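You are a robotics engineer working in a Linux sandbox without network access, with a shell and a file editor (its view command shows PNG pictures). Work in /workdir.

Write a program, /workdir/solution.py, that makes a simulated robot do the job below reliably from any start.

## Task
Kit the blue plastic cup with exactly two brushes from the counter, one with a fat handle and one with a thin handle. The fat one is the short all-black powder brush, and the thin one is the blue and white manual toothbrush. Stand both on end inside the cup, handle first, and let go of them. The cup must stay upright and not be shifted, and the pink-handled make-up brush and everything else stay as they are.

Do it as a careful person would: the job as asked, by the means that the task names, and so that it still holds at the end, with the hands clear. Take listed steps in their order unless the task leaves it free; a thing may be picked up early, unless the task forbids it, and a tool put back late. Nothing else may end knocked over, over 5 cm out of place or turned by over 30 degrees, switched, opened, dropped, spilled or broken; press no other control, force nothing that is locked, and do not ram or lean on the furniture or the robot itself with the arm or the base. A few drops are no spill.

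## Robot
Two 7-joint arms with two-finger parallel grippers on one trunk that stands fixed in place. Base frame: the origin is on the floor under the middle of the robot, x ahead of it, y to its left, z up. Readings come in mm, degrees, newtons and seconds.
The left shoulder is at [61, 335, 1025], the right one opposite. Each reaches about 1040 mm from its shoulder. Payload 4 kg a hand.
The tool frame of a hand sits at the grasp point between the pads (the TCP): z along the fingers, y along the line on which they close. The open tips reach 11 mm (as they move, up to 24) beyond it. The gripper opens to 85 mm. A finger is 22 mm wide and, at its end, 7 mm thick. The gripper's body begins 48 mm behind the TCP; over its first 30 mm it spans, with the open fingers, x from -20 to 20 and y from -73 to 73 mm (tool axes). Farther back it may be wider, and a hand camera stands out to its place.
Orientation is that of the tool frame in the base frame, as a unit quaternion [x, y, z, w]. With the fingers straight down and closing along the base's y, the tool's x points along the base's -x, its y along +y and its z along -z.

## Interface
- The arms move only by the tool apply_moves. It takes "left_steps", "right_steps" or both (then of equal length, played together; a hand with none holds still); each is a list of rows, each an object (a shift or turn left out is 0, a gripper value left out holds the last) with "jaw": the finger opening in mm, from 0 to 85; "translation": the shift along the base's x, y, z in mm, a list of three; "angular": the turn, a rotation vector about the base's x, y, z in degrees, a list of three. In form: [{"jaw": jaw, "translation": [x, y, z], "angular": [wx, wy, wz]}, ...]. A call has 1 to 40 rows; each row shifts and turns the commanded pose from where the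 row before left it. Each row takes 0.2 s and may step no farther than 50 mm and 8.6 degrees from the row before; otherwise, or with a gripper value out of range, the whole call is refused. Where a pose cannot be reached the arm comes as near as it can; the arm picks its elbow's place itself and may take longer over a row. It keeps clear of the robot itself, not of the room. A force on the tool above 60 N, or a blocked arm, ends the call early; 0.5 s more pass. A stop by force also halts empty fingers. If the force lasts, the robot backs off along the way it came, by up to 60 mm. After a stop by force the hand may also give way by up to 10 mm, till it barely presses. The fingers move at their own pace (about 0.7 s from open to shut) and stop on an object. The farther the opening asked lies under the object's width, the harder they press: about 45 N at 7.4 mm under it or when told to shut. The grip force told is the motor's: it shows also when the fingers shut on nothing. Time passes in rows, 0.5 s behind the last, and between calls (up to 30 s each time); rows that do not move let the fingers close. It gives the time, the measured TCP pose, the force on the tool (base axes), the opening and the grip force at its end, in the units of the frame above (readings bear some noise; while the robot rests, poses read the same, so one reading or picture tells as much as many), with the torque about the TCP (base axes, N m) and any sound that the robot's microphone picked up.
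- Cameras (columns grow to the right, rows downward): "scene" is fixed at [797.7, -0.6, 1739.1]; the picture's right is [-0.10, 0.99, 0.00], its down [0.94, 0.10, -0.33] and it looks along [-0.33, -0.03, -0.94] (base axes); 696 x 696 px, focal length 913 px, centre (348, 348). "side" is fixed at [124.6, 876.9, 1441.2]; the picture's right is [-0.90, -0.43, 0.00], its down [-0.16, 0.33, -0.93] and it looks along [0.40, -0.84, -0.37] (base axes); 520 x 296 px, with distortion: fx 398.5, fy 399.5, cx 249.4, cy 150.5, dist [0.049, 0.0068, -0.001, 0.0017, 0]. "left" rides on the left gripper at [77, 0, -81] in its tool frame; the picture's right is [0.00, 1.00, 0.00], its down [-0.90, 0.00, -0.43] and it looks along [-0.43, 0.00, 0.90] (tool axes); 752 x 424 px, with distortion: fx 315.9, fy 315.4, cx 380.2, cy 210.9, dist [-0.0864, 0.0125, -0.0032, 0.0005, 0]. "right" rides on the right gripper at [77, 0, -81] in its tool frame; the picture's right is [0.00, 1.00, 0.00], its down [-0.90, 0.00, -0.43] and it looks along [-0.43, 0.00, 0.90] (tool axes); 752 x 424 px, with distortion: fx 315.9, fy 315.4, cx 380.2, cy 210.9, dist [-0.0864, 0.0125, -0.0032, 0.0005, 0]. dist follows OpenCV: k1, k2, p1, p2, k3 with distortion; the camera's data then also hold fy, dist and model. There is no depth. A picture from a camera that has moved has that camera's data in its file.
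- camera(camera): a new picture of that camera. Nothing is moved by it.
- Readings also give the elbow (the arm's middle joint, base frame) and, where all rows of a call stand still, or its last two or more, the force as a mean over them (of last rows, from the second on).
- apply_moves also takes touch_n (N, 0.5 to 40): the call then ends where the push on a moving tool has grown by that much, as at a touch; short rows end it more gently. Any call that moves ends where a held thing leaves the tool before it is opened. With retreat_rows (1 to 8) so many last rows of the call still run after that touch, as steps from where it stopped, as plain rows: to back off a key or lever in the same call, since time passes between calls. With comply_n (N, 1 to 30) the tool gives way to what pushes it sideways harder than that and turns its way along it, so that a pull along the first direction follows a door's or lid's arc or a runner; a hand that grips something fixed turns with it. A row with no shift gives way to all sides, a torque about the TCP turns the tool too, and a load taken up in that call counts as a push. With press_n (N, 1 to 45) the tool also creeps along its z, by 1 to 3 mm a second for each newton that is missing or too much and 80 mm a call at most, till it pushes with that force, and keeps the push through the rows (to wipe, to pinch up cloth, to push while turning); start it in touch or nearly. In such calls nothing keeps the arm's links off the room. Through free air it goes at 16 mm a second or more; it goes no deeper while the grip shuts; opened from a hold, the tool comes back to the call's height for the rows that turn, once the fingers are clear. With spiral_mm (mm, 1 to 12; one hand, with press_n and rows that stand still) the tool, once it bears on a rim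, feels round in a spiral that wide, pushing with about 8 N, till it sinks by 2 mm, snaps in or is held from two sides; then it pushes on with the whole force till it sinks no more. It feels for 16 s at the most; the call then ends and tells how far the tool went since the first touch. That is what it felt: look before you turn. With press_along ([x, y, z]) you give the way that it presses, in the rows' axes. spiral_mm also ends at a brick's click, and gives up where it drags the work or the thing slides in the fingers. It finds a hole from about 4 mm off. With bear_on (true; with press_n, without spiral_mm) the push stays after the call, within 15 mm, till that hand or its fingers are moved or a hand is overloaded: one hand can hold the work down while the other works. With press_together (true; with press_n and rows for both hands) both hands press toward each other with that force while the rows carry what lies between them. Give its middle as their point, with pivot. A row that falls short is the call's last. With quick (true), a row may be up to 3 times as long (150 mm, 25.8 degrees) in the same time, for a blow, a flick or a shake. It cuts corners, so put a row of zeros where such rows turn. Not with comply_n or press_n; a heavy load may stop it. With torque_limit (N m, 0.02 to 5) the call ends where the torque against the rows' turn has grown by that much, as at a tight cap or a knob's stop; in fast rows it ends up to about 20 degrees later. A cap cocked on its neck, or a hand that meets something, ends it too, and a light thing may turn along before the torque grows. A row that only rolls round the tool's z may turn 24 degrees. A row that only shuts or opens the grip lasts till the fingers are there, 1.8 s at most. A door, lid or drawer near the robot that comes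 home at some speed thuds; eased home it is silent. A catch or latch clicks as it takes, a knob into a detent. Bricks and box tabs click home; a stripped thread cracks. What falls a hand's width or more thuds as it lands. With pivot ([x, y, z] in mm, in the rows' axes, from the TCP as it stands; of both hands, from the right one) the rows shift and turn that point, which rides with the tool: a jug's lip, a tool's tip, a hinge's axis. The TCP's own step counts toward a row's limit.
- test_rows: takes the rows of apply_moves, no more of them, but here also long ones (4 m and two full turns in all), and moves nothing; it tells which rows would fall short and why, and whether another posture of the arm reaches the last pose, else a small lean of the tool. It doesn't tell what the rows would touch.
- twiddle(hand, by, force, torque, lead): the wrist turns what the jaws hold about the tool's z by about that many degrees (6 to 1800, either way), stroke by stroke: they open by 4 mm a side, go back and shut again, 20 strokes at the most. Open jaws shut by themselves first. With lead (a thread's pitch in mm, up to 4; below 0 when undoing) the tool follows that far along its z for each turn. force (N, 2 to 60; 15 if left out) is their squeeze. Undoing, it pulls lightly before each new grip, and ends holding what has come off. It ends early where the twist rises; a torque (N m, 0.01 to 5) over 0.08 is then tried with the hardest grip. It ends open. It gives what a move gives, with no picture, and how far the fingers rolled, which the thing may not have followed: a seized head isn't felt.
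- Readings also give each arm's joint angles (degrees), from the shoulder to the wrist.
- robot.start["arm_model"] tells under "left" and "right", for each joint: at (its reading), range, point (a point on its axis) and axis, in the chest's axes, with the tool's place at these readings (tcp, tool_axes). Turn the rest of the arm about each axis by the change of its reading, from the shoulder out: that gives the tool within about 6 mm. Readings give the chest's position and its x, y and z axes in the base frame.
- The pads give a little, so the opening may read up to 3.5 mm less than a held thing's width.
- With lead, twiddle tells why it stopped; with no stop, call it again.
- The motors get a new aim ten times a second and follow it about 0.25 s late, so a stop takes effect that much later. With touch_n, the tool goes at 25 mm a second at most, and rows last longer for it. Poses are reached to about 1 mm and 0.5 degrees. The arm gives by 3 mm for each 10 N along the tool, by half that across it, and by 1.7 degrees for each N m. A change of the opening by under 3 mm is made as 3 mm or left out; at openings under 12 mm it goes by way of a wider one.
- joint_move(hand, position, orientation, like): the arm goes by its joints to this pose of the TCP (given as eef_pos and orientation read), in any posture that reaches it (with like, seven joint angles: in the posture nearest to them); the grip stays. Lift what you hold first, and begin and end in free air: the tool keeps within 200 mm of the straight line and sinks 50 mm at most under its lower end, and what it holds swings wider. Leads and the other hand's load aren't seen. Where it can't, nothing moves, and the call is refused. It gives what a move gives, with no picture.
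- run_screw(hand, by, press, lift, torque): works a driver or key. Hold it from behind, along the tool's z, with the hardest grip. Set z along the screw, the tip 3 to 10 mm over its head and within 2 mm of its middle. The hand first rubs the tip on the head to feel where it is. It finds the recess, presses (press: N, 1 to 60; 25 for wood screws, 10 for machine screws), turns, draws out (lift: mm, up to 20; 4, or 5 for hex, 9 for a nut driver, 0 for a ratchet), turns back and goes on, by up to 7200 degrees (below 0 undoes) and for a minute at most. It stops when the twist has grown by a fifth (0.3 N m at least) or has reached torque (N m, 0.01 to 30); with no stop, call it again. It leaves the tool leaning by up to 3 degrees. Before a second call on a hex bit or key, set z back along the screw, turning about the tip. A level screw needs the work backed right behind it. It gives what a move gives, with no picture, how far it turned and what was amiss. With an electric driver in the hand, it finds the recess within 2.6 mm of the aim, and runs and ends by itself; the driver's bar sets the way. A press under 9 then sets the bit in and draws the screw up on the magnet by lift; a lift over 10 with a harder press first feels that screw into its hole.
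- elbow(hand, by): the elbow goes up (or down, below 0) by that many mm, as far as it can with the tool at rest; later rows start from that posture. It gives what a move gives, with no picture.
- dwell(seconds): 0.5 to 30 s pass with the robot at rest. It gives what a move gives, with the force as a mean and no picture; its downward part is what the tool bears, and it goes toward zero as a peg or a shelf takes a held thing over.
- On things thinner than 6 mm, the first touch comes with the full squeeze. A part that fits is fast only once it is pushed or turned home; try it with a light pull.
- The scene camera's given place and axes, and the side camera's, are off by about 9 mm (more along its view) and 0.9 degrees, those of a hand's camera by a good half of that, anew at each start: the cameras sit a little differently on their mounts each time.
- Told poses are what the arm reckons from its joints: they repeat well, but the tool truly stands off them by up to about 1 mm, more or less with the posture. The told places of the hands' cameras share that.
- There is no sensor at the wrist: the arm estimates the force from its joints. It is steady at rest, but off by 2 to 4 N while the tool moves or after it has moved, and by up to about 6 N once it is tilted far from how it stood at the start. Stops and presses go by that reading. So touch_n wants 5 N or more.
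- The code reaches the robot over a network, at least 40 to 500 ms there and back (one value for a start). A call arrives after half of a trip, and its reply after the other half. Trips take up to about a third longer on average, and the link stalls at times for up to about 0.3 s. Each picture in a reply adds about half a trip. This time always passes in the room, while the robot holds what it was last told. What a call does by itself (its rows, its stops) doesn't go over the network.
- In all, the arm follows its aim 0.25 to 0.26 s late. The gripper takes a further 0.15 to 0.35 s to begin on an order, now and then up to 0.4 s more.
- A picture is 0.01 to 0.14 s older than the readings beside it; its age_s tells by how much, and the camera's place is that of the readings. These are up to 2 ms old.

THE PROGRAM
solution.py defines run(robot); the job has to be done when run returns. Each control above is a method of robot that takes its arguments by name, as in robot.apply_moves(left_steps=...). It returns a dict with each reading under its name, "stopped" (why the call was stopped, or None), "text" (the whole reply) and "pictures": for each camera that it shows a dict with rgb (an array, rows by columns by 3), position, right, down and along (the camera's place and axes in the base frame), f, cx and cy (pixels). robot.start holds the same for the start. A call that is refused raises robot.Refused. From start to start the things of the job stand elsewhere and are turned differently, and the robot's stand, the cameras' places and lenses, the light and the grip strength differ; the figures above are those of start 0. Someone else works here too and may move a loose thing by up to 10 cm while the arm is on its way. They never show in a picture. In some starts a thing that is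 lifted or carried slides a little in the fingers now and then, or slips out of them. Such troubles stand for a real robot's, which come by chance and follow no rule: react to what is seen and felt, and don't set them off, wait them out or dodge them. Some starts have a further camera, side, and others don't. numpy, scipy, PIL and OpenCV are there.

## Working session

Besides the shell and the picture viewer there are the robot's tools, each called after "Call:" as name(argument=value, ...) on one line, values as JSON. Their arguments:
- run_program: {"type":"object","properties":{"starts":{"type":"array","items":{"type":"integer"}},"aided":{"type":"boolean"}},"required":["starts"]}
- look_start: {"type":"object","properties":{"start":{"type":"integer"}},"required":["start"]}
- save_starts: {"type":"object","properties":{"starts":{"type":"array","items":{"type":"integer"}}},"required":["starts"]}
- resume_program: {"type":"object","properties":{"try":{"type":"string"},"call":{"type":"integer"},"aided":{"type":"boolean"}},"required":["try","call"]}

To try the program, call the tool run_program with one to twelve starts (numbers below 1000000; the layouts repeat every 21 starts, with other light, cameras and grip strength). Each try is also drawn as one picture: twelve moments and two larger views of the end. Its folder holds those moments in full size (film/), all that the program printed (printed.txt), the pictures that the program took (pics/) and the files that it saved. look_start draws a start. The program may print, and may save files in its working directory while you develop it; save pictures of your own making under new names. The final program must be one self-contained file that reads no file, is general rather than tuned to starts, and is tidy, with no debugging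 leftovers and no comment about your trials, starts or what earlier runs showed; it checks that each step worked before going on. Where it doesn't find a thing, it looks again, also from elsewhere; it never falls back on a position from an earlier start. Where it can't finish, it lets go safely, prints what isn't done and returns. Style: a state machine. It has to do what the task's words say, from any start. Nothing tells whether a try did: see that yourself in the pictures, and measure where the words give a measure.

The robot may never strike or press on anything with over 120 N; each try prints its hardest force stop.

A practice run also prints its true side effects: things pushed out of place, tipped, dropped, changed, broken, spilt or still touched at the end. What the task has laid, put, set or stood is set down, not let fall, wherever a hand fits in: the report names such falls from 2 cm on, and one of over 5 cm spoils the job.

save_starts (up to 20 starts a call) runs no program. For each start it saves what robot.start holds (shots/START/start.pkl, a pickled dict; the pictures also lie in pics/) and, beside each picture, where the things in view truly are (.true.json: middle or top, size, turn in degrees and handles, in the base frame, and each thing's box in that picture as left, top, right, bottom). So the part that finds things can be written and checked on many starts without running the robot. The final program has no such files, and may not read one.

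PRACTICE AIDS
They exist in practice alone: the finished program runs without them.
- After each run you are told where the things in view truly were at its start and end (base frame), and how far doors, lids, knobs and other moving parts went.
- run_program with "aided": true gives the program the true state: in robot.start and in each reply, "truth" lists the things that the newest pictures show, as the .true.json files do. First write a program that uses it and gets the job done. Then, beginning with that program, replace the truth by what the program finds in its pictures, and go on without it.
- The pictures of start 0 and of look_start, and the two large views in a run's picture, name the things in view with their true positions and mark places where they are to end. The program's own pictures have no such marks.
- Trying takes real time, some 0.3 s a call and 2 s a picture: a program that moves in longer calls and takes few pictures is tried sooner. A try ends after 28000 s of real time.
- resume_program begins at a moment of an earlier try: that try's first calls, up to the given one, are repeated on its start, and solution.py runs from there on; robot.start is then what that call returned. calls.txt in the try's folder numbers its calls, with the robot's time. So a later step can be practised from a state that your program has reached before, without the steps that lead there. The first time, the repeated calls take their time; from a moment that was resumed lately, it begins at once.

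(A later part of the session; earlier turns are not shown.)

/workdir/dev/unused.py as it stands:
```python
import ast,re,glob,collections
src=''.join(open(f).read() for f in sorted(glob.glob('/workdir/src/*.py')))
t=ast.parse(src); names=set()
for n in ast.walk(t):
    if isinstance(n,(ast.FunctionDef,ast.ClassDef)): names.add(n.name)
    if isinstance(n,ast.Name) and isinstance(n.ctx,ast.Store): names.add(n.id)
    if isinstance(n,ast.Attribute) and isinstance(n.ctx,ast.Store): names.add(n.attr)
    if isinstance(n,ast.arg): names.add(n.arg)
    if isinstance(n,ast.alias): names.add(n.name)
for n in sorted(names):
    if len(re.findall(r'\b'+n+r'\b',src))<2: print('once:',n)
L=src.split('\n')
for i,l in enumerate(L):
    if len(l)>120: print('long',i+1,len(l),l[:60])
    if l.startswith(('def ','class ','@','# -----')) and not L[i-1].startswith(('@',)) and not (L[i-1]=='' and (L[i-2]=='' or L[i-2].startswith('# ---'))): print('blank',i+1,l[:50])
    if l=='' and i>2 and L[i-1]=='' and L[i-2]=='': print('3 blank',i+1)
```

View /workdir/runs/026_start313/film.png

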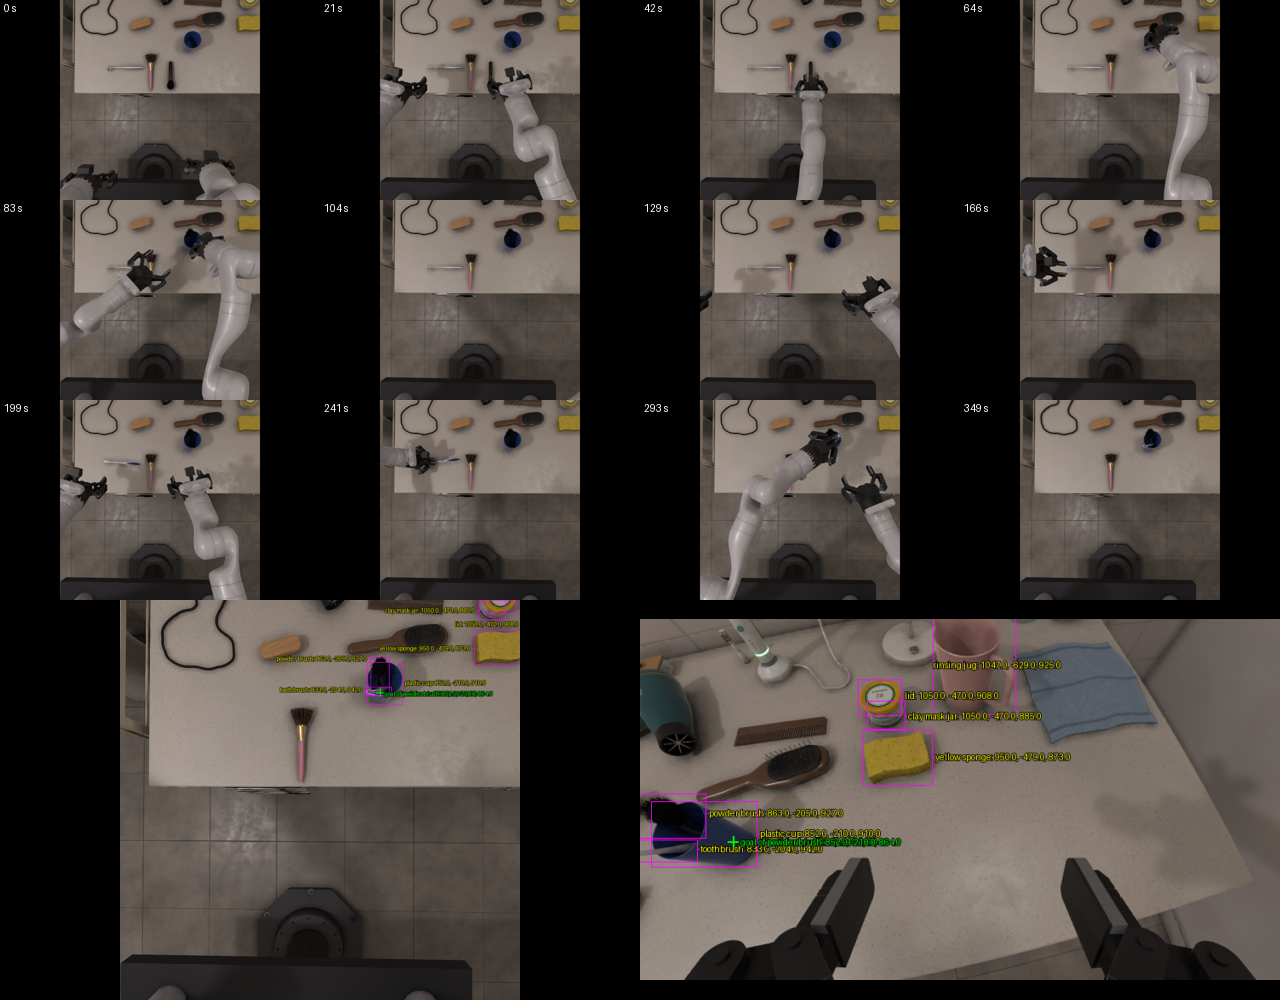

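```bash
cd /workdir; cat dev/build.sh; python3 dev/unused.py; awk 'length>120{print FILENAME": "FNR}' src/*.py; wc -l src/*.py
```

```text
#!/bin/sh
cd /workdir
if [ "$1" = final ]; then cat src/*.py > solution.py; else cat src/*.py dev/wrap.py > solution.py; fi
python3 -m py_compile solution.py && wc -l solution.py
once: __post_init__
once: aim
once: approach
once: carry
once: finish
once: give_up
once: lay_down
once: numpy
once: recover
once: survey
once: verify
   93 src/a_geometry.py
  149 src/b_models.py
  169 src/c_vision.py
  176 src/d_find.py
   85 src/e_scene.py
  234 src/f_plan.py
  138 src/g_rig.py
  444 src/h_job.py
 1488 total
```

```bash
cd /workdir; cat src/a_*.py src/b_*.py src/c_*.py
```

```text
"""Stand the powder brush and the toothbrush, handle first, in the blue cup.

The cup and the brushes are found by fitting their outlines to the pictures of the
hand cameras. One hand takes a brush near its head, turns it upright and lowers it
to the cup's floor while the other hand's camera watches. Job is the state machine.

Lengths are in mm and angles in degrees, in the robot's base frame. A pose is a
4 x 4 matrix. A brush's frame has its origin at the end of the handle (the foot)
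and its z towards the bristles; the cup's frame sits under the middle of its base.
"""
from collections import Counter, namedtuple
from copy import copy
from dataclasses import dataclass
from enum import Enum, auto
from functools import lru_cache
from itertools import islice, product

import cv2
import numpy as np
from scipy.spatial import ConvexHull
from scipy.spatial.transform import Rotation

UP = np.array([0.0, 0.0, 1.0])


# ---------------------------------------------------------------- geometry

def unit(vector):
    return vector / (np.linalg.norm(vector, axis=-1, keepdims=True) + 1e-12)


def heading(azimuth):
    return np.array([np.cos(np.radians(azimuth)), np.sin(np.radians(azimuth)), 0.0])


def azimuth_of(vector):
    return float(np.degrees(np.arctan2(vector[1], vector[0])))


def turn(rotation_vector):
    return cv2.Rodrigues(np.radians(np.asarray(rotation_vector, float)))[0]


def turn_between(a, b):
    """The least rotation vector that takes direction a to direction b."""
    axis = np.cross(a, b)
    return unit(axis) * np.degrees(np.arctan2(np.linalg.norm(axis), a @ b))


def pose(position=(0, 0, 0), rotation=np.eye(3)):
    result = np.zeros((*np.shape(position)[:-1], 4, 4))
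    result[..., :3, :3], result[..., :3, 3], result[..., 3, 3] = rotation, position, 1
    return result


def moved(frame, points):
    return np.asarray(points) @ frame[:3, :3].T + frame[:3, 3]


def spread(frames, points):
    """The same points, carried by each of several poses."""
    frames = np.asarray(frames, np.float32)
    return points @ frames[..., :3, :3].swapaxes(-1, -2) + frames[..., None, :3, 3]


def shifted(frame, shift):
    return pose(frame[..., :3, 3] + shift, frame[..., :3, :3])


def distance(a, b):
    return float(np.linalg.norm(a - b))


def turned(frame, pivot, rotation_vector):
    rotation = turn(rotation_vector)
    return pose(pivot - rotation @ pivot, rotation) @ frame


def rolled(frame, angle):
    return frame @ pose(rotation=turn(UP * angle))


def lattice(radius, spacing):
    """Evenly spaced points in a circle round the origin."""
    steps = spacing * np.arange(-(radius // spacing), radius // spacing + 1)
    return [point for point in product(steps, steps) if np.hypot(*point) < radius]


def pointing(azimuth, dip):
    """Tool axes for fingers that point dip degrees under level, with the camera on top."""
    return turn([0, 0, azimuth]) @ turn([0, 90 + dip, 0]) @ turn([0, 0, 180])


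# ---------------------------------------------------------------- shapes

def lathe(profile, sides=24):
    """Corner points of a convex part, from its rings: (z, radius) or (z, radius along x, radius along y)."""
    angles = np.linspace(0, 2 * np.pi, sides, endpoint=False)
    return np.array([[r[0] * np.cos(a), r[-1] * np.sin(a), z] for z, *r in profile for a in angles])


def block(x, y, z):
    return np.array(list(product(x, y, z)), float)


def link(start, end, radius, half_width):
    """Corner points of a gripper link between two pins, given as (y, z)."""
    angles = np.linspace(0, 2 * np.pi, 16, endpoint=False)
    return np.array([[x, y + radius * np.cos(a), z + radius * np.sin(a)]
                     for x in (-half_width, half_width) for y, z in (start, end) for a in angles])


def tip_reach(gap):
    """How far the finger tips stand beyond the TCP at this opening."""
    return np.sqrt(57.5 ** 2 - (gap / 2 - 5.7) ** 2) - 33.0


def finger_parts(gap):
    """Convex parts of both fingers, in the tool frame. The first ten show in the hand's camera."""
    face, tip = gap / 2 + 0.15, tip_reach(gap) - 0.7
    inner_pin, outer_pin, root = (face + 8.1, tip - 44.6), (face + 25.8, tip - 50.7), (13.2, -77.5)
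    crank = np.radians(33.2) - np.arcsin((gap / 2 - 5.7) / 57.5)
    knuckle = (30.6 + 31.7 * np.cos(crank), -83.5 + 31.7 * np.sin(crank))
    pad_rim = ((10.9, 37.4), (10.9, 4.4), (9.6, 1.3), (6.5, 0))
    bone_rim = ((6, 5), (13.4, 8.3), (6, 44), (13.4, 44))
    finger = [
        np.array([[side * x, y, tip - back] for x, back in pad_rim
                  for side in (-1, 1) for y in (face, face + 6.6)]),
        np.array([[x, face + y, tip - back] for y, back in bone_rim for x in (-7.2, 7.2)]),
        link(inner_pin, outer_pin, 6.8, 6),
        link(inner_pin, root, 6.1, 11.5),
        link(outer_pin, knuckle, 5.8, 12.2),
        link(np.average([inner_pin, root], 0, (0.55, 0.45)), root, 6, 19.5),
        link(knuckle, (30.6, -83.5), 7, 7),
    ]
    return [part * (1, side, 1) for part in finger for side in (1, -1)]


PALM = block((-20, 20), (-15, 15), (-63, -48))
HAND_PARTS = [
    PALM,
    block((-18, 18), (-42, 42), (-95, -63)),          # the fingers' base
    lathe([(-85, 38), (-130, 46), (-340, 46)], 12),   # housing and wrist
    block((62, 98), (-25, 25), (-108, -72)),          # camera
    block((35, 75), (-7, 7), (-122, -90)),            # its bracket
    block((35, 82), (-45, 45), (-168, -140)),         # sensor housing behind the camera
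    block((-56, -33), (-18, 18), (-125, -81)),        # box opposite the camera
]


def pad_corners(gap):
    """Both pads as plain blocks, which is how they meet things."""
    return [block((-11, 11), (side * gap / 2, side * (gap / 2 + 7)), (tip_reach(gap) - 37.5, tip_reach(gap)))
            for side in (1, -1)]


@lru_cache(maxsize=None)
def hand_points(gap):
    """Points on the hand's surface in the tool frame, dense at the tips and sparse at the wrist."""
    points = []
    for part in pad_corners(gap) + finger_parts(gap)[2:] + HAND_PARTS:
        for a, b, c in part[ConvexHull(part).simplices]:
            steps = int(max(np.linalg.norm(b - a), np.linalg.norm(c - a)) / 4) + 1
            i, j = np.tril_indices(steps + 1)
            points.append(a + np.outer(i - j, b - a) / steps + np.outer(j, c - a) / steps)
    points = np.vstack(points)
    spacing = np.select([points[:, 2] > z for z in (-30, -90, -170)], (4, 9, 18), 36)[:, None]
    cells = np.hstack([np.floor(points / spacing), spacing])
    outermost = np.argsort(-np.linalg.norm(points[:, :2], axis=1))
    kept = outermost[np.unique(cells[outermost], axis=0, return_index=True)[1]]
    return np.vstack([points[kept], *pad_corners(gap)]).astype(np.float32)


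CAMERA_IN_TOOL = pose((76.7, 0.3, -81.2), turn([0, -25.5, 0]) @ turn([0, 0, 90]))

CUP_HEIGHT, CUP_FLOOR, CUP_WALL = 100.0, 4.0, 3.0
CUP_BASE_RADIUS, CUP_RIM_RADIUS = 27.7, 36.0
CUP_PARTS = [lathe([(-1, CUP_BASE_RADIUS - 2), (2, CUP_BASE_RADIUS), (CUP_HEIGHT, CUP_RIM_RADIUS)], 60)]
CUP_MOUTH = lathe([(CUP_HEIGHT, CUP_RIM_RADIUS - CUP_WALL)], 60)


@dataclass(eq=False)
class Brush:
    """What is known of one kind of brush, and how it is best held."""
    name: str
    sections: tuple      # the rings of its convex parts, from the foot on
    marks: tuple         # coloured patches on two opposite sides: map, the axis they face along, corners
    rolls: tuple         # turns about its axis in which it may lie, and that look different
    rest: tuple          # height of its axis over the counter at the foot and at the tip
    lying_map: str       # the picture map in which it stands out on the counter
    raised_map: str      # the same against any background
    levels: tuple        # the least that its handle and its most marked spot read in lying_map
    shown: float         # the least share of its outline that shows when it stands in the cup
    stations: tuple      # how far from the foot the pads may end, best first
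    dip: float           # best slope of the fingers as they take it
    lean: float          # best lean away from the hand as it is let go in the cup
    widths: tuple        # range of the finger gap while it is held
    opening: float       # finger gap for taking it
    release: float       # finger gap for letting go in the cup

    def __post_init__(self):
        self.parts = [lathe(section, 16) for section in self.sections]
        self.profile = np.vstack(self.sections).T[:2]
        self.length = self.profile[0, -1]
        stations = np.linspace(0, self.length, 36)
        self.spine, self.radii = np.outer(stations, UP), self.radius(stations)

    def radius(self, station):
        return np.interp(station, *self.profile)

    def travel(self, a, b):
        """How far its axis moves, on average, from pose a to pose b."""
        return np.linalg.norm(spread(a, self.spine) - spread(b, self.spine), axis=-1).mean(-1)

    def lying(self, middle, azimuth, counter, roll=0):
        """Its pose on the counter, with the bristles towards azimuth."""
        foot = np.array([middle[0], middle[1], counter + self.rest[0]]) - heading(azimuth) * self.length / 2
        rise = np.degrees((self.rest[1] - self.rest[0]) / self.length)
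        return pose(foot, turn(UP * azimuth) @ turn([0, 90 - rise, 0]) @ turn(UP * roll))


POWDER_BRUSH = Brush(
    name='powder brush',
    sections=(((-1, 5), (1, 7), (4, 7.6), (86, 8.6)),
              ((86, 8.6), (100, 13.5), (110, 15.5), (118, 13.5), (125, 8), (128, 3))),
    marks=(), rolls=(0,), rest=(8.0, 16.0), lying_map='black', raised_map='black', levels=(0.35, 0.6), shown=0.35,
    stations=(87, 80, 70, 55, 30), dip=40, lean=12, widths=(14, 24), opening=38, release=24)
TOOTHBRUSH = Brush(
    name='toothbrush',
    sections=(((-1, 1.5, 1.2), (5, 4.4, 3.8), (15, 6.1, 4.9), (35, 6.8, 5.4), (62, 6.6, 5.5), (82, 5.8, 5.0),
               (102, 4.3, 4.0), (122, 2.8, 2.9)),
              ((122, 2.8, 2.9), (134, 2.7, 2.5)),
              ((134, 2.7, 2.5), (150, 5.1, 2.3), (160, 5.7, 2.2), (168, 4.9, 2.1), (173, 1.8, 1.5))),
    marks=(('dark', 1, lathe(((2, 0.5), (10, 3.3), (24, 4.8), (38, 4.4), (52, 2.6), (64, 0.5)), 2) + (0, 4.3, 0)),
           ('blue', 0, block([4.5], (2.5, 13.3), (150.8, 154))),
           ('blue', 0, block([4.5], (2.5, 13.3), (159.7, 162.8))),
           ('blue', 0, block([3.0], (2.5, 13.3), (168.6, 170.8)))),
    rolls=(0, 90, 180, 270), rest=(6.5, 6.5), lying_map='blue', raised_map='colour', levels=(0.1, 0.6), shown=0.48,
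    stations=(128, 135, 118, 95, 70, 50, 26), dip=48, lean=4, widths=(2.5, 17), opening=27, release=20)
BRUSHES = (POWDER_BRUSH, TOOTHBRUSH)


# ---------------------------------------------------------------- vision

class View:
    """One picture, with its camera's pose and the maps that things are found in."""

    def __init__(self, picture, correction=np.eye(4)):
        axes = np.column_stack([picture['right'], picture['down'], picture['along']])
        self.frame = pose(picture['position'], Rotation.from_matrix(axes).as_matrix()) @ correction
        self.to_camera = np.linalg.inv(self.frame)
        self.focal = np.array([picture['f'], picture.get('fy', picture['f'])])
        self.centre = np.array([picture['cx'], picture['cy']]) - 0.5
        self.lens = np.array(picture.get('dist', np.zeros(5)), float)
        rgb = cv2.GaussianBlur(np.asarray(picture['rgb'], np.float32), (0, 0), 0.7)
        pixels = rgb[::4, ::4].reshape(-1, 3)
        bright = pixels[pixels.sum(1) >= np.percentile(pixels.sum(1), 70)]
        self.rgb = rgb / np.maximum(np.median(bright, 0), 1)
        red, green, blue = cv2.split(self.rgb)
        light = self.rgb.mean(2)
        blueness = (blue - red) / (light + 0.2)
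        self.maps = {
            'dark': 1 - light,
            'cup': blueness,
            'blue': 3 * blueness,
            'black': 1 - np.sqrt(self.rgb.max(2)) - np.clip(blue - red, 0, 0.5),
            'colour': cv2.merge([light, 2 * blueness, 2 * (green - light) / (light + 0.2)]),
        }
        self.clear = np.ones(rgb.shape[:2], np.float32)

    def project(self, points):
        """Where points fall, in pixels from the middle of a picture free of distortion."""
        local = moved(self.to_camera, points)
        return self.focal * local[..., :2] / np.maximum(local[..., 2:], 5.0)

    def distort(self, spots):
        x, y = np.moveaxis(spots / self.focal, -1, 0)
        k1, k2, p1, p2, k3 = self.lens
        r2 = np.minimum(x * x + y * y, 3)
        gain = 1 + r2 * (k1 + r2 * (k2 + r2 * k3))
        bent = [x * gain + 2 * p1 * x * y + p2 * (r2 + 2 * x * x),
                y * gain + 2 * p2 * x * y + p1 * (r2 + 2 * y * y)]
        return np.clip(np.stack(bent, -1) * self.focal + self.centre, -5000, 5000)

    def sample(self, image, spots):
        """The image's values at a 2-D array of projected spots; 0 outside the picture."""
        return cv2.remap(image, self.distort(spots).astype(np.float32), None, cv2.INTER_LINEAR)

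    def ray(self, pixel):
        matrix = np.array([[self.focal[0], 0, self.centre[0]], [0, self.focal[1], self.centre[1]], [0, 0, 1]])
        spot = cv2.undistortPoints(np.array([[pixel]], float), matrix, self.lens).ravel()
        return unit(self.frame[:3, :3] @ np.append(spot, 1))

    def cover(self, parts, frame, margin=0):
        """The mask of what these convex parts cover in the picture, and of margin pixels round it."""
        mask = np.zeros(self.clear.shape, np.uint8)
        for part in parts:
            points = moved(frame, part)
            if moved(self.to_camera, points)[:, 2].max() < 30:
                continue
            hull = cv2.convexHull(self.project(points).astype(np.float32))[:, 0]
            rim = np.linspace(hull, np.roll(hull, -1, 0), 6, endpoint=False, axis=1).reshape(-1, 2)
            cv2.fillPoly(mask, [self.distort(rim).round().astype(np.int32)], 1)
        return cv2.dilate(mask, disc(margin)) > 0

    def without(self, mask):
        """The same view, with the masked pixels not to be trusted."""
        view = copy(self)
        view.clear = self.clear * ~mask
        return view


def disc(radius):
    return cv2.getStructuringElement(cv2.MORPH_ELLIPSE, (2 * radius + 1, 2 * radius + 1))


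def outline(view, parts, frame, spacing=4.0):
    """Points on the silhouette of a set of convex parts, and its outward normals in the picture."""
    rims = []
    for part in parts:
        spots = view.project(moved(frame, part))
        corners = cv2.convexHull(spots.astype(np.float32), returnPoints=False)[:, 0]
        sides = np.roll(spots[corners], -1, 0) - spots[corners]
        lengths = np.linalg.norm(sides, axis=1) + 1e-9
        normals = sides[:, ::-1] * (1, -1) / lengths[:, None]
        ends = np.cumsum(lengths)
        along = np.arange(spacing / 2, ends[-1], max(spacing, ends[-1] / 300))
        side = np.searchsorted(ends, along)
        back = ((ends[side] - along) / lengths[side])[:, None]
        points = part[corners[side]] * back + part[np.roll(corners, -1)[side]] * (1 - back)
        rims.append((points, normals[side], normals, np.sum(normals * spots[corners], 1)))
    points, normals = np.vstack([rim[0] for rim in rims]), np.vstack([rim[1] for rim in rims])
    outside = view.project(moved(frame, points)) + 2 * normals
    free = np.all([(outside @ rim[2].T > rim[3]).any(1) for rim in rims], 0)
    return points[free], normals[free]


def step_between(inside, outside):
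    """How far a map's samples drop from inside to outside; in a map of colours, how far they differ."""
    return inside - outside if inside.ndim == 2 else np.linalg.norm(inside - outside, axis=2)


def find_edges(view, parts, frame, channel, reach):
    """Search across the visible outline for steps in a map.

    Gives the outline's points and normals, how far out each step lies, and which were found.
    """
    points, normals = outline(view, parts, frame)
    spots = view.project(moved(frame, points))
    if len(points):
        seen = view.sample(view.clear, spots[:, None] + np.array([[-2], [2]]) * normals[:, None]).min(1) > 0.99
        points, normals, spots = points[seen], normals[seen], spots[seen]
    if not len(points):
        return points, normals, np.zeros(0), np.zeros(0, bool)
    offsets = np.arange(-reach - 2, reach + 2.1, 0.5)
    lines = spots[:, None] + offsets[:, None] * normals[:, None]
    tangents = normals[:, None, ::-1] * (1, -1)
    values = np.mean([view.sample(view.maps[channel], lines + t * tangents) for t in (-1.5, 0, 1.5)], 0)
    clear = view.sample(view.clear, lines) > 0.99
    steps = step_between(values[:, :-6], values[:, 6:]) * clear[:, :-6] * clear[:, 6:]
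    offsets = offsets[3:-3]
    rows = np.arange(len(points))
    best = 1 + np.argmax((steps * np.exp(-0.5 * (offsets / (reach + 1)) ** 2))[:, 1:-1], 1)
    before, peak, after = (steps[rows, best + k] for k in (-1, 0, 1))
    fine = np.clip(0.5 * (before - after) / np.minimum(before - 2 * peak + after, -1e-6), -1, 1)
    return points, normals, offsets[best] + 0.5 * fine, peak > 0.1


Fit = namedtuple('Fit', 'values frame share count score')


def fit_outline(sightings, place, guess, sigma, reaches, prior=None):
    """Fit the pose place(values) so that the parts' outlines lie on edges in the pictures.

    sightings(pose) lists what to match, as (view, parts, map). The values are held to prior
    (else to guess) within sigma. The result tells how many of the visible outline points,
    and what share of them, fit well.
    """
    values, sigma = np.array(guess, float), np.array(sigma, float)
    prior = values.copy() if prior is None else prior
    for reach in reaches:
        frame = place(values)
        nearby = [place(values + 0.01 * step) for step in np.eye(len(values))]
        slopes, misses, visible = [], [], 0
        for view, parts, channel in sightings(frame):
            points, normals, offsets, found = find_edges(view, parts, frame, channel, reach)
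            points, normals, visible = points[found], normals[found], visible + len(found)
            spots = view.project(moved(frame, points))
            slopes.append(np.column_stack(
                [np.sum((view.project(moved(f, points)) - spots) * normals, 1) / 0.01 for f in nearby]))
            misses.append(offsets[found])
        slopes, misses = np.vstack(slopes), np.concatenate(misses)
        change = np.zeros(len(values))
        for scale in (reach, reach / 2, reach / 4, reach / 4):
            weights = 0.3 / (1 + ((misses - slopes @ change) / scale) ** 2) ** 2
            change = np.linalg.solve(slopes.T @ (slopes * weights[:, None]) + np.diag(sigma ** -2),
                                     slopes.T @ (weights * misses) + (prior - values) / sigma ** 2)
        values += change
    count = int(np.sum(np.abs(misses - slopes @ change) < 1.5))
    share = count / max(visible, 1)
    return Fit(values, place(values), share, count, share * count)


def best_of(fits):
    return max(fits, key=lambda fit: fit.score)


def best_fit(sightings, place, guesses, sigma, reaches, prior=None):
    return best_of(fit_outline(sightings, place, guess, sigma, reaches, prior) for guess in guesses)
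```

```bash
cd /workdir; cat src/d_*.py src/e_*.py
```

```text
# ---------------------------------------------------------------- finding things

CELL = 2.0    # of the grid on which the space before the robot is seen from above
GRID = np.stack(np.meshgrid(np.arange(440, 1120, CELL), np.arange(-660, 660, CELL), indexing='ij'), -1)


def mount_correction(shots):
    """How a hand's camera sits off its told place, from (picture, finger gap) pairs; or None."""
    sightings = []
    for picture, gap in shots:
        view = View(picture)
        view.to_camera = np.eye(4)
        sightings.append((view, finger_parts(gap)[:10], 'dark'))
    tool = np.linalg.inv(CAMERA_IN_TOOL)
    guesses = [(x, y, z, 0, 0, 0) for x, y, z in product((-4, 4), (-4, 4), (-10, 0, 10))]
    fit = best_fit(lambda _: sightings, lambda v: pose(v[:3], turn(v[3:])) @ tool, guesses,
                   (3.5, 3.5, 7, 0.3, 0.3, 0.3), (20, 12, 8, 5, 3, 2, 2), np.zeros(6))
    return np.linalg.inv(fit.frame @ CAMERA_IN_TOOL) if fit.share > 0.5 else None


def find_cup(views, known=None):
    """The middle of the upright cup's base, or None. Away from a known place it must show well, at the same height."""
    guesses = [] if known is None else [known]
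    for view in views:
        mask = cv2.morphologyEx(np.uint8(view.maps['cup'] * view.clear > 0.3), cv2.MORPH_OPEN, disc(3))
        _, _, stats, middles = cv2.connectedComponentsWithStats(mask)
        for area, middle in sorted(zip(stats[1:, 4], map(tuple, middles[1:])))[-2:]:
            origin, ray = view.frame[:3, 3] - UP * CUP_HEIGHT / 2, view.ray(middle)
            if area < 800 or ray[2] > -0.1:
                continue
            if known is None:
                seen = view.cover(CUP_PARTS, pose(origin + 300 * ray)).sum()
                guesses += [origin + reach * np.sqrt(seen / area) * ray for reach in (300, 270, 240)]
            else:
                base = origin + ray * (known[2] - origin[2]) / ray[2]
                guesses += [base + (*shift, 0) for shift in lattice(21, 20)]
    if not guesses:
        return None
    fit = best_fit(lambda _: [(view, CUP_PARTS, 'cup') for view in views], pose, guesses,
                   (30, 30, 30 if known is None else 0.5), (24, 12, 6, 3, 3))
    unmoved = known is not None and distance(fit.values, known) < 8
    return fit.values if fit.share > 0.5 and fit.score > (18 if unmoved else 33) else None


def from_above(view, image, height):
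    """An image laid out on the grid at this height, and where on the grid it can be trusted."""
    spots = view.project(np.dstack([GRID, np.full(GRID.shape[:2], height)]))
    return view.sample(image, spots), view.sample(view.clear, spots) > 0.99


def lying_template(brush, azimuth):
    """A filter that gives the contrast between a lying brush's area and its surroundings."""
    half = int(brush.length / 2 / CELL) + 6
    x, y = np.mgrid[-half:half + 1, -half:half + 1] * CELL
    cos, sin, _ = heading(azimuth)
    station, across = x * cos + y * sin + brush.length / 2, np.abs(y * cos - x * sin)
    off = np.maximum(across - brush.radius(station), np.abs(station - brush.length / 2) - brush.length / 2)
    inside, around = off <= 0, (off > 3) & (off < 10)
    return np.float32(inside / inside.sum() - around / around.sum())


def lying_hints(views, brush, counter):
    """The middles and azimuths of the few streaks on the counter that are most like the brush."""
    layers = [from_above(view, view.maps[brush.lying_map], counter + np.mean(brush.rest)) for view in views]
    seen = np.sum([trusted for _, trusted in layers], 0)
    plan = np.float32(np.sum([image * trusted for image, trusted in layers], 0) / np.maximum(seen, 1))
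    ridges = cv2.morphologyEx(cv2.GaussianBlur(np.clip(plan, -0.1, 0.7), (0, 0), 0.7), cv2.MORPH_TOPHAT, disc(12))
    azimuths = np.arange(0, 360, 5)
    scores = np.array([cv2.filter2D(ridges, -1, lying_template(brush, a)) for a in azimuths])
    best = scores.max(0)
    peaks = np.argwhere((best == cv2.dilate(best, disc(15))) & (best > 0.06))
    peaks = sorted(peaks, key=lambda peak: -best[tuple(peak)])[:4]
    return [(GRID[i, j], azimuths[scores[:, i, j].argmax()]) for i, j in peaks]


def colour_levels(views, brush, frame):
    """How strongly a lying brush's handle, and its most marked spot, show in its map."""
    handle = moved(frame, brush.spine[brush.spine[:, 2] < 0.6 * brush.length])
    whole = moved(frame, block(range(-12, 13, 2), range(-12, 13, 2), np.arange(0, brush.length, 2)))
    levels = [[np.percentile(view.sample(view.maps[brush.lying_map] * view.clear, view.project(points[None])), share)
               for points, share in ((handle, 60), (whole, 99.6))] for view in views]
    return np.max(levels, 0)


def brush_sightings(views, brush, channel):
    """What to match of a brush in a given pose: its outline, and those marks that face a camera."""
    def sightings(frame):
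        for view in views:
            yield view, brush.parts, channel
            facing = unit(view.frame[:3, 3] - moved(frame, UP * brush.length / 2)) @ frame[:3, :3]
            for mark_map, axis, corners in brush.marks:
                if abs(facing[axis]) > 0.4:
                    yield view, [corners * np.where(np.arange(3) == axis, np.sign(facing), 1)], mark_map
    return sightings


def fit_lying(views, brush, counter, middle, azimuth):
    """Fit a lying brush to each view by itself, as the cameras disagree a little, and pool the evidence."""
    guesses = [(*(middle + slide * heading(azimuth)[:2]), azimuth, counter, roll)
               for slide in (-14, -7, 0, 7, 14) for roll in brush.rolls]
    fits = [best_fit(brush_sightings([view], brush, brush.lying_map), lambda v: brush.lying(v[:2], *v[2:]),
                     guesses, (10, 10, 5, 0.5, 15), (8, 6, 4, 3)) for view in views]
    count, score = sum(fit.count for fit in fits), sum(fit.score for fit in fits)
    return best_of(fits)._replace(share=score / max(count, 1), count=count, score=score)


def find_lying(views, brush, counter, known=None):
    """The pose of the brush where it lies on the counter, or None. In a known pose its outline is proof enough."""
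    fits = []
    for middle, azimuth in lying_hints(views, brush, counter):
        fit = best_of(fit_lying(views, brush, counter, middle, azimuth + flip) for flip in (0, 180))
        coloured = np.all(colour_levels(views, brush, fit.frame) > brush.levels)
        unmoved = known is not None and brush.travel(known, fit.frame) < 6
        if fit.share > 0.58 and fit.count > 35 and (coloured or unmoved):
            fits.append(fit)
    return best_of(fits).frame if fits else None


def lies_at(view, brush, lying):
    """Whether the brush still lies in this pose."""
    def place(values):
        return shifted(turned(rolled(lying, values[4]), middle, UP * values[3]), values[:3])

    middle, sightings = moved(lying, UP * brush.length / 2), brush_sightings([view], brush, brush.lying_map)
    fit = fit_outline(sightings, place, np.zeros(5), (3, 3, 1, 1, 15), (10, 6, 5))
    return fit.share > 0.4 and np.linalg.norm(fit.values[:3]) < 5


def find_held(views, brush, tool, held):
    """The brush's pose in the tool frame: held, slightly mended, unless another fits clearly better; or None."""
    pivot = moved(held, UP * (held[:3, 2] @ (UP * 15 - held[:3, 3])))

    def place(values):
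        frame = turned(held @ pose(UP * values[3], turn(UP * values[7])), pivot, values[:3])
        return tool @ shifted(frame, values[4:7])

    sightings = brush_sightings(views, brush, brush.raised_map)
    same = fit_outline(sightings, place, np.zeros(8), (1, 1, 1, 1.5, 1, 0.7, 1, 3), (4, 3, 2, 2))
    guesses = [(0, angle, 0, slide, 0, 0, 0, roll)
              for angle in range(-48, 49, 6) for slide in (-9, 0, 9) for roll in brush.rolls]
    slid = best_fit(sightings, place, guesses, (1.5, 6, 1.5, 6, 2, 0.7, 2, 10), (7, 5, 3, 2))
    fit = slid if slid.score > same.score + 8 else same
    return np.linalg.inv(tool) @ fit.frame if fit.share > 0.5 and fit.count > 25 else None


def ridge_contrast(view, brush, frames):
    """How much the brush's axis, in each of these poses, differs in the view from what lies on both its sides."""
    spines = spread(frames, brush.spine)
    aside = unit(np.cross(frames[:, None, :3, 2], spines - view.frame[:3, 3])) * (brush.radii[:, None] + 2)
    spots = [view.project(spines + side * aside) for side in (0, -1, 1)]
    middle, *sides = [view.sample(view.maps[brush.raised_map], each) for each in spots]
    steps = np.min([step_between(middle, side) for side in sides], 0)
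    return np.sum(np.clip(steps, 0, 0.3) * view.sample(view.clear, spots[0]), 1)


def find_standing(views, brush, cup, expected):
    """The brush's pose in the cup: on its expected foot, unless another fits clearly better; or None."""
    def place(values):
        foot = cup + (values[0], values[1], CUP_FLOOR + values[4])
        swing = turn_between(expected[:3, 2], unit(cup + (values[2], values[3], CUP_HEIGHT) - foot))
        return pose(foot, turn(swing) @ expected[:3, :3] @ turn(UP * values[5]))

    def search(feet):
        leans = [(*foot, *rim) for foot in feet for rim in rims]
        frames = np.array([place((*lean, 0, 0)) for lean in leans])
        likely = np.argsort(-sum(ridge_contrast(view, brush, frames) for view in views))[:60:4]
        guesses = [(*leans[k], 0, roll) for k in likely for roll in brush.rolls]
        return best_fit(brush_sightings(views, brush, brush.raised_map), place, guesses,
                        (3, 3, 10, 10, 1.5, 20), (8, 5, 4, 3))

    rims = lattice(CUP_RIM_RADIUS - CUP_WALL, 3)
    same = search([(expected[:3, 3] - cup)[:2]])
    slid = search(lattice(CUP_BASE_RADIUS - CUP_WALL - 2, 7))
    fit = slid if slid.score > 1.5 * same.score else same
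    inside = np.hypot(*fit.values[:2]) < CUP_BASE_RADIUS and np.hypot(*fit.values[2:4]) < CUP_RIM_RADIUS
    return fit.frame if inside and fit.share > brush.shown and fit.count > 20 else None


# ---------------------------------------------------------------- the scene

CLUTTER_HEIGHT = 45.0


def grid_distances(mask):
    return np.minimum(cv2.distanceTransform(np.uint8(~mask), cv2.DIST_L2, 5), 1000) * CELL


def on_grid(image, points):
    cells = np.rint((points[..., :2] - GRID[0, 0]) / CELL).astype(int)
    return image[np.clip(cells[..., 0], 0, image.shape[0] - 1), np.clip(cells[..., 1], 0, image.shape[1] - 1)]


def rod_room(points, brush, frame):
    """Distances from points to the surface of a brush."""
    offsets = points - frame[:3, 3]
    station = np.clip(offsets @ frame[:3, 2], 0, brush.length)
    return np.linalg.norm(offsets - station[..., None] * frame[:3, 2], axis=-1) - brush.radius(station)


class Scene:
    """The counter and what is on it, as last seen."""

    def __init__(self):
        self.heights = []         # measures of the height of its top
        self.counter = None       # the height that is gone by
        self.cup = None           # middle of the cup's base
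        self.standing = {}        # poses of the brushes that stand in the cup
        self.top = np.zeros(GRID.shape[:2], bool)
        self.taken = np.zeros(GRID.shape[:2], bool)
        self.to_edge = self.to_clutter = None

    def note_height(self, height):
        self.heights.append(height)
        self.counter = np.median(self.heights)

    def move_cup(self, cup):
        self.standing = {brush: shifted(frame, cup - self.cup) for brush, frame in self.standing.items()}
        self.cup = cup

    def map_top(self, views):
        """Take the counter's extent from the largest group of bright patches in the views."""
        layers = [from_above(view, view.maps['dark'], self.counter) for view in views]
        bright = np.any([trusted & (dark < 0.18) for dark, trusted in layers], 0)
        patches = cv2.morphologyEx(np.uint8(bright), cv2.MORPH_OPEN, disc(5))
        _, labels, stats, _ = cv2.connectedComponentsWithStats(cv2.dilate(patches, disc(15)))
        hull = cv2.convexHull(cv2.findNonZero(patches * (labels == 1 + stats[1:, 4].argmax())))
        self.top = cv2.fillConvexPoly(np.zeros_like(patches), hull, 1) > 0
        self.to_edge = grid_distances(~self.top)

    def map_clutter(self, views, brush, lying):
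        """Mark what lies on the counter besides this brush, wherever the views show it."""
        bare, seen = np.zeros((2, *self.top.shape), bool)
        for view in views:
            view = view.without(view.cover(brush.parts, lying, 8))
            colour, trusted = from_above(view, view.maps['colour'], self.counter + 10)
            bare |= trusted & (colour[..., 0] > 0.4) & (np.linalg.norm(colour[..., 1:], axis=2) < 0.2)
            seen |= trusted
        cells = np.dstack([GRID, np.full(self.top.shape, self.counter + 10)])
        taken = np.where(seen, ~bare, self.taken) & self.top & (rod_room(cells, brush, lying) > 12)
        self.taken = cv2.morphologyEx(np.uint8(taken), cv2.MORPH_OPEN, np.ones((2, 2))) > 0
        self.to_clutter = grid_distances(self.taken)

    def summit(self):
        """The height of the cup's rim, or of what stands out of it."""
        tips = [moved(frame, UP * brush.length)[2] + 3 for brush, frame in self.standing.items()]
        return max([self.counter + CUP_HEIGHT, *tips])

    def cup_room(self, points):
        """Distances from points to the cup's wall and to the brushes that stand in it."""
        offsets = points - self.cup.astype(np.float32)
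        height = np.clip(offsets[..., 2], 0, CUP_HEIGHT - CUP_WALL / 2)
        wall = CUP_BASE_RADIUS - CUP_WALL / 2 + (CUP_RIM_RADIUS - CUP_BASE_RADIUS) * height / CUP_HEIGHT
        room = np.hypot(np.hypot(offsets[..., 0], offsets[..., 1]) - wall, offsets[..., 2] - height) - CUP_WALL / 2
        for brush, frame in self.standing.items():
            room = np.minimum(room, rod_room(points, brush, frame))
        return room

    def room(self, points):
        """Distances from points to everything on the counter."""
        over = np.maximum(points[..., 2] - self.counter - CLUTTER_HEIGHT, 0)
        return np.minimum(np.hypot(on_grid(self.to_clutter, points), over), self.cup_room(points))
```

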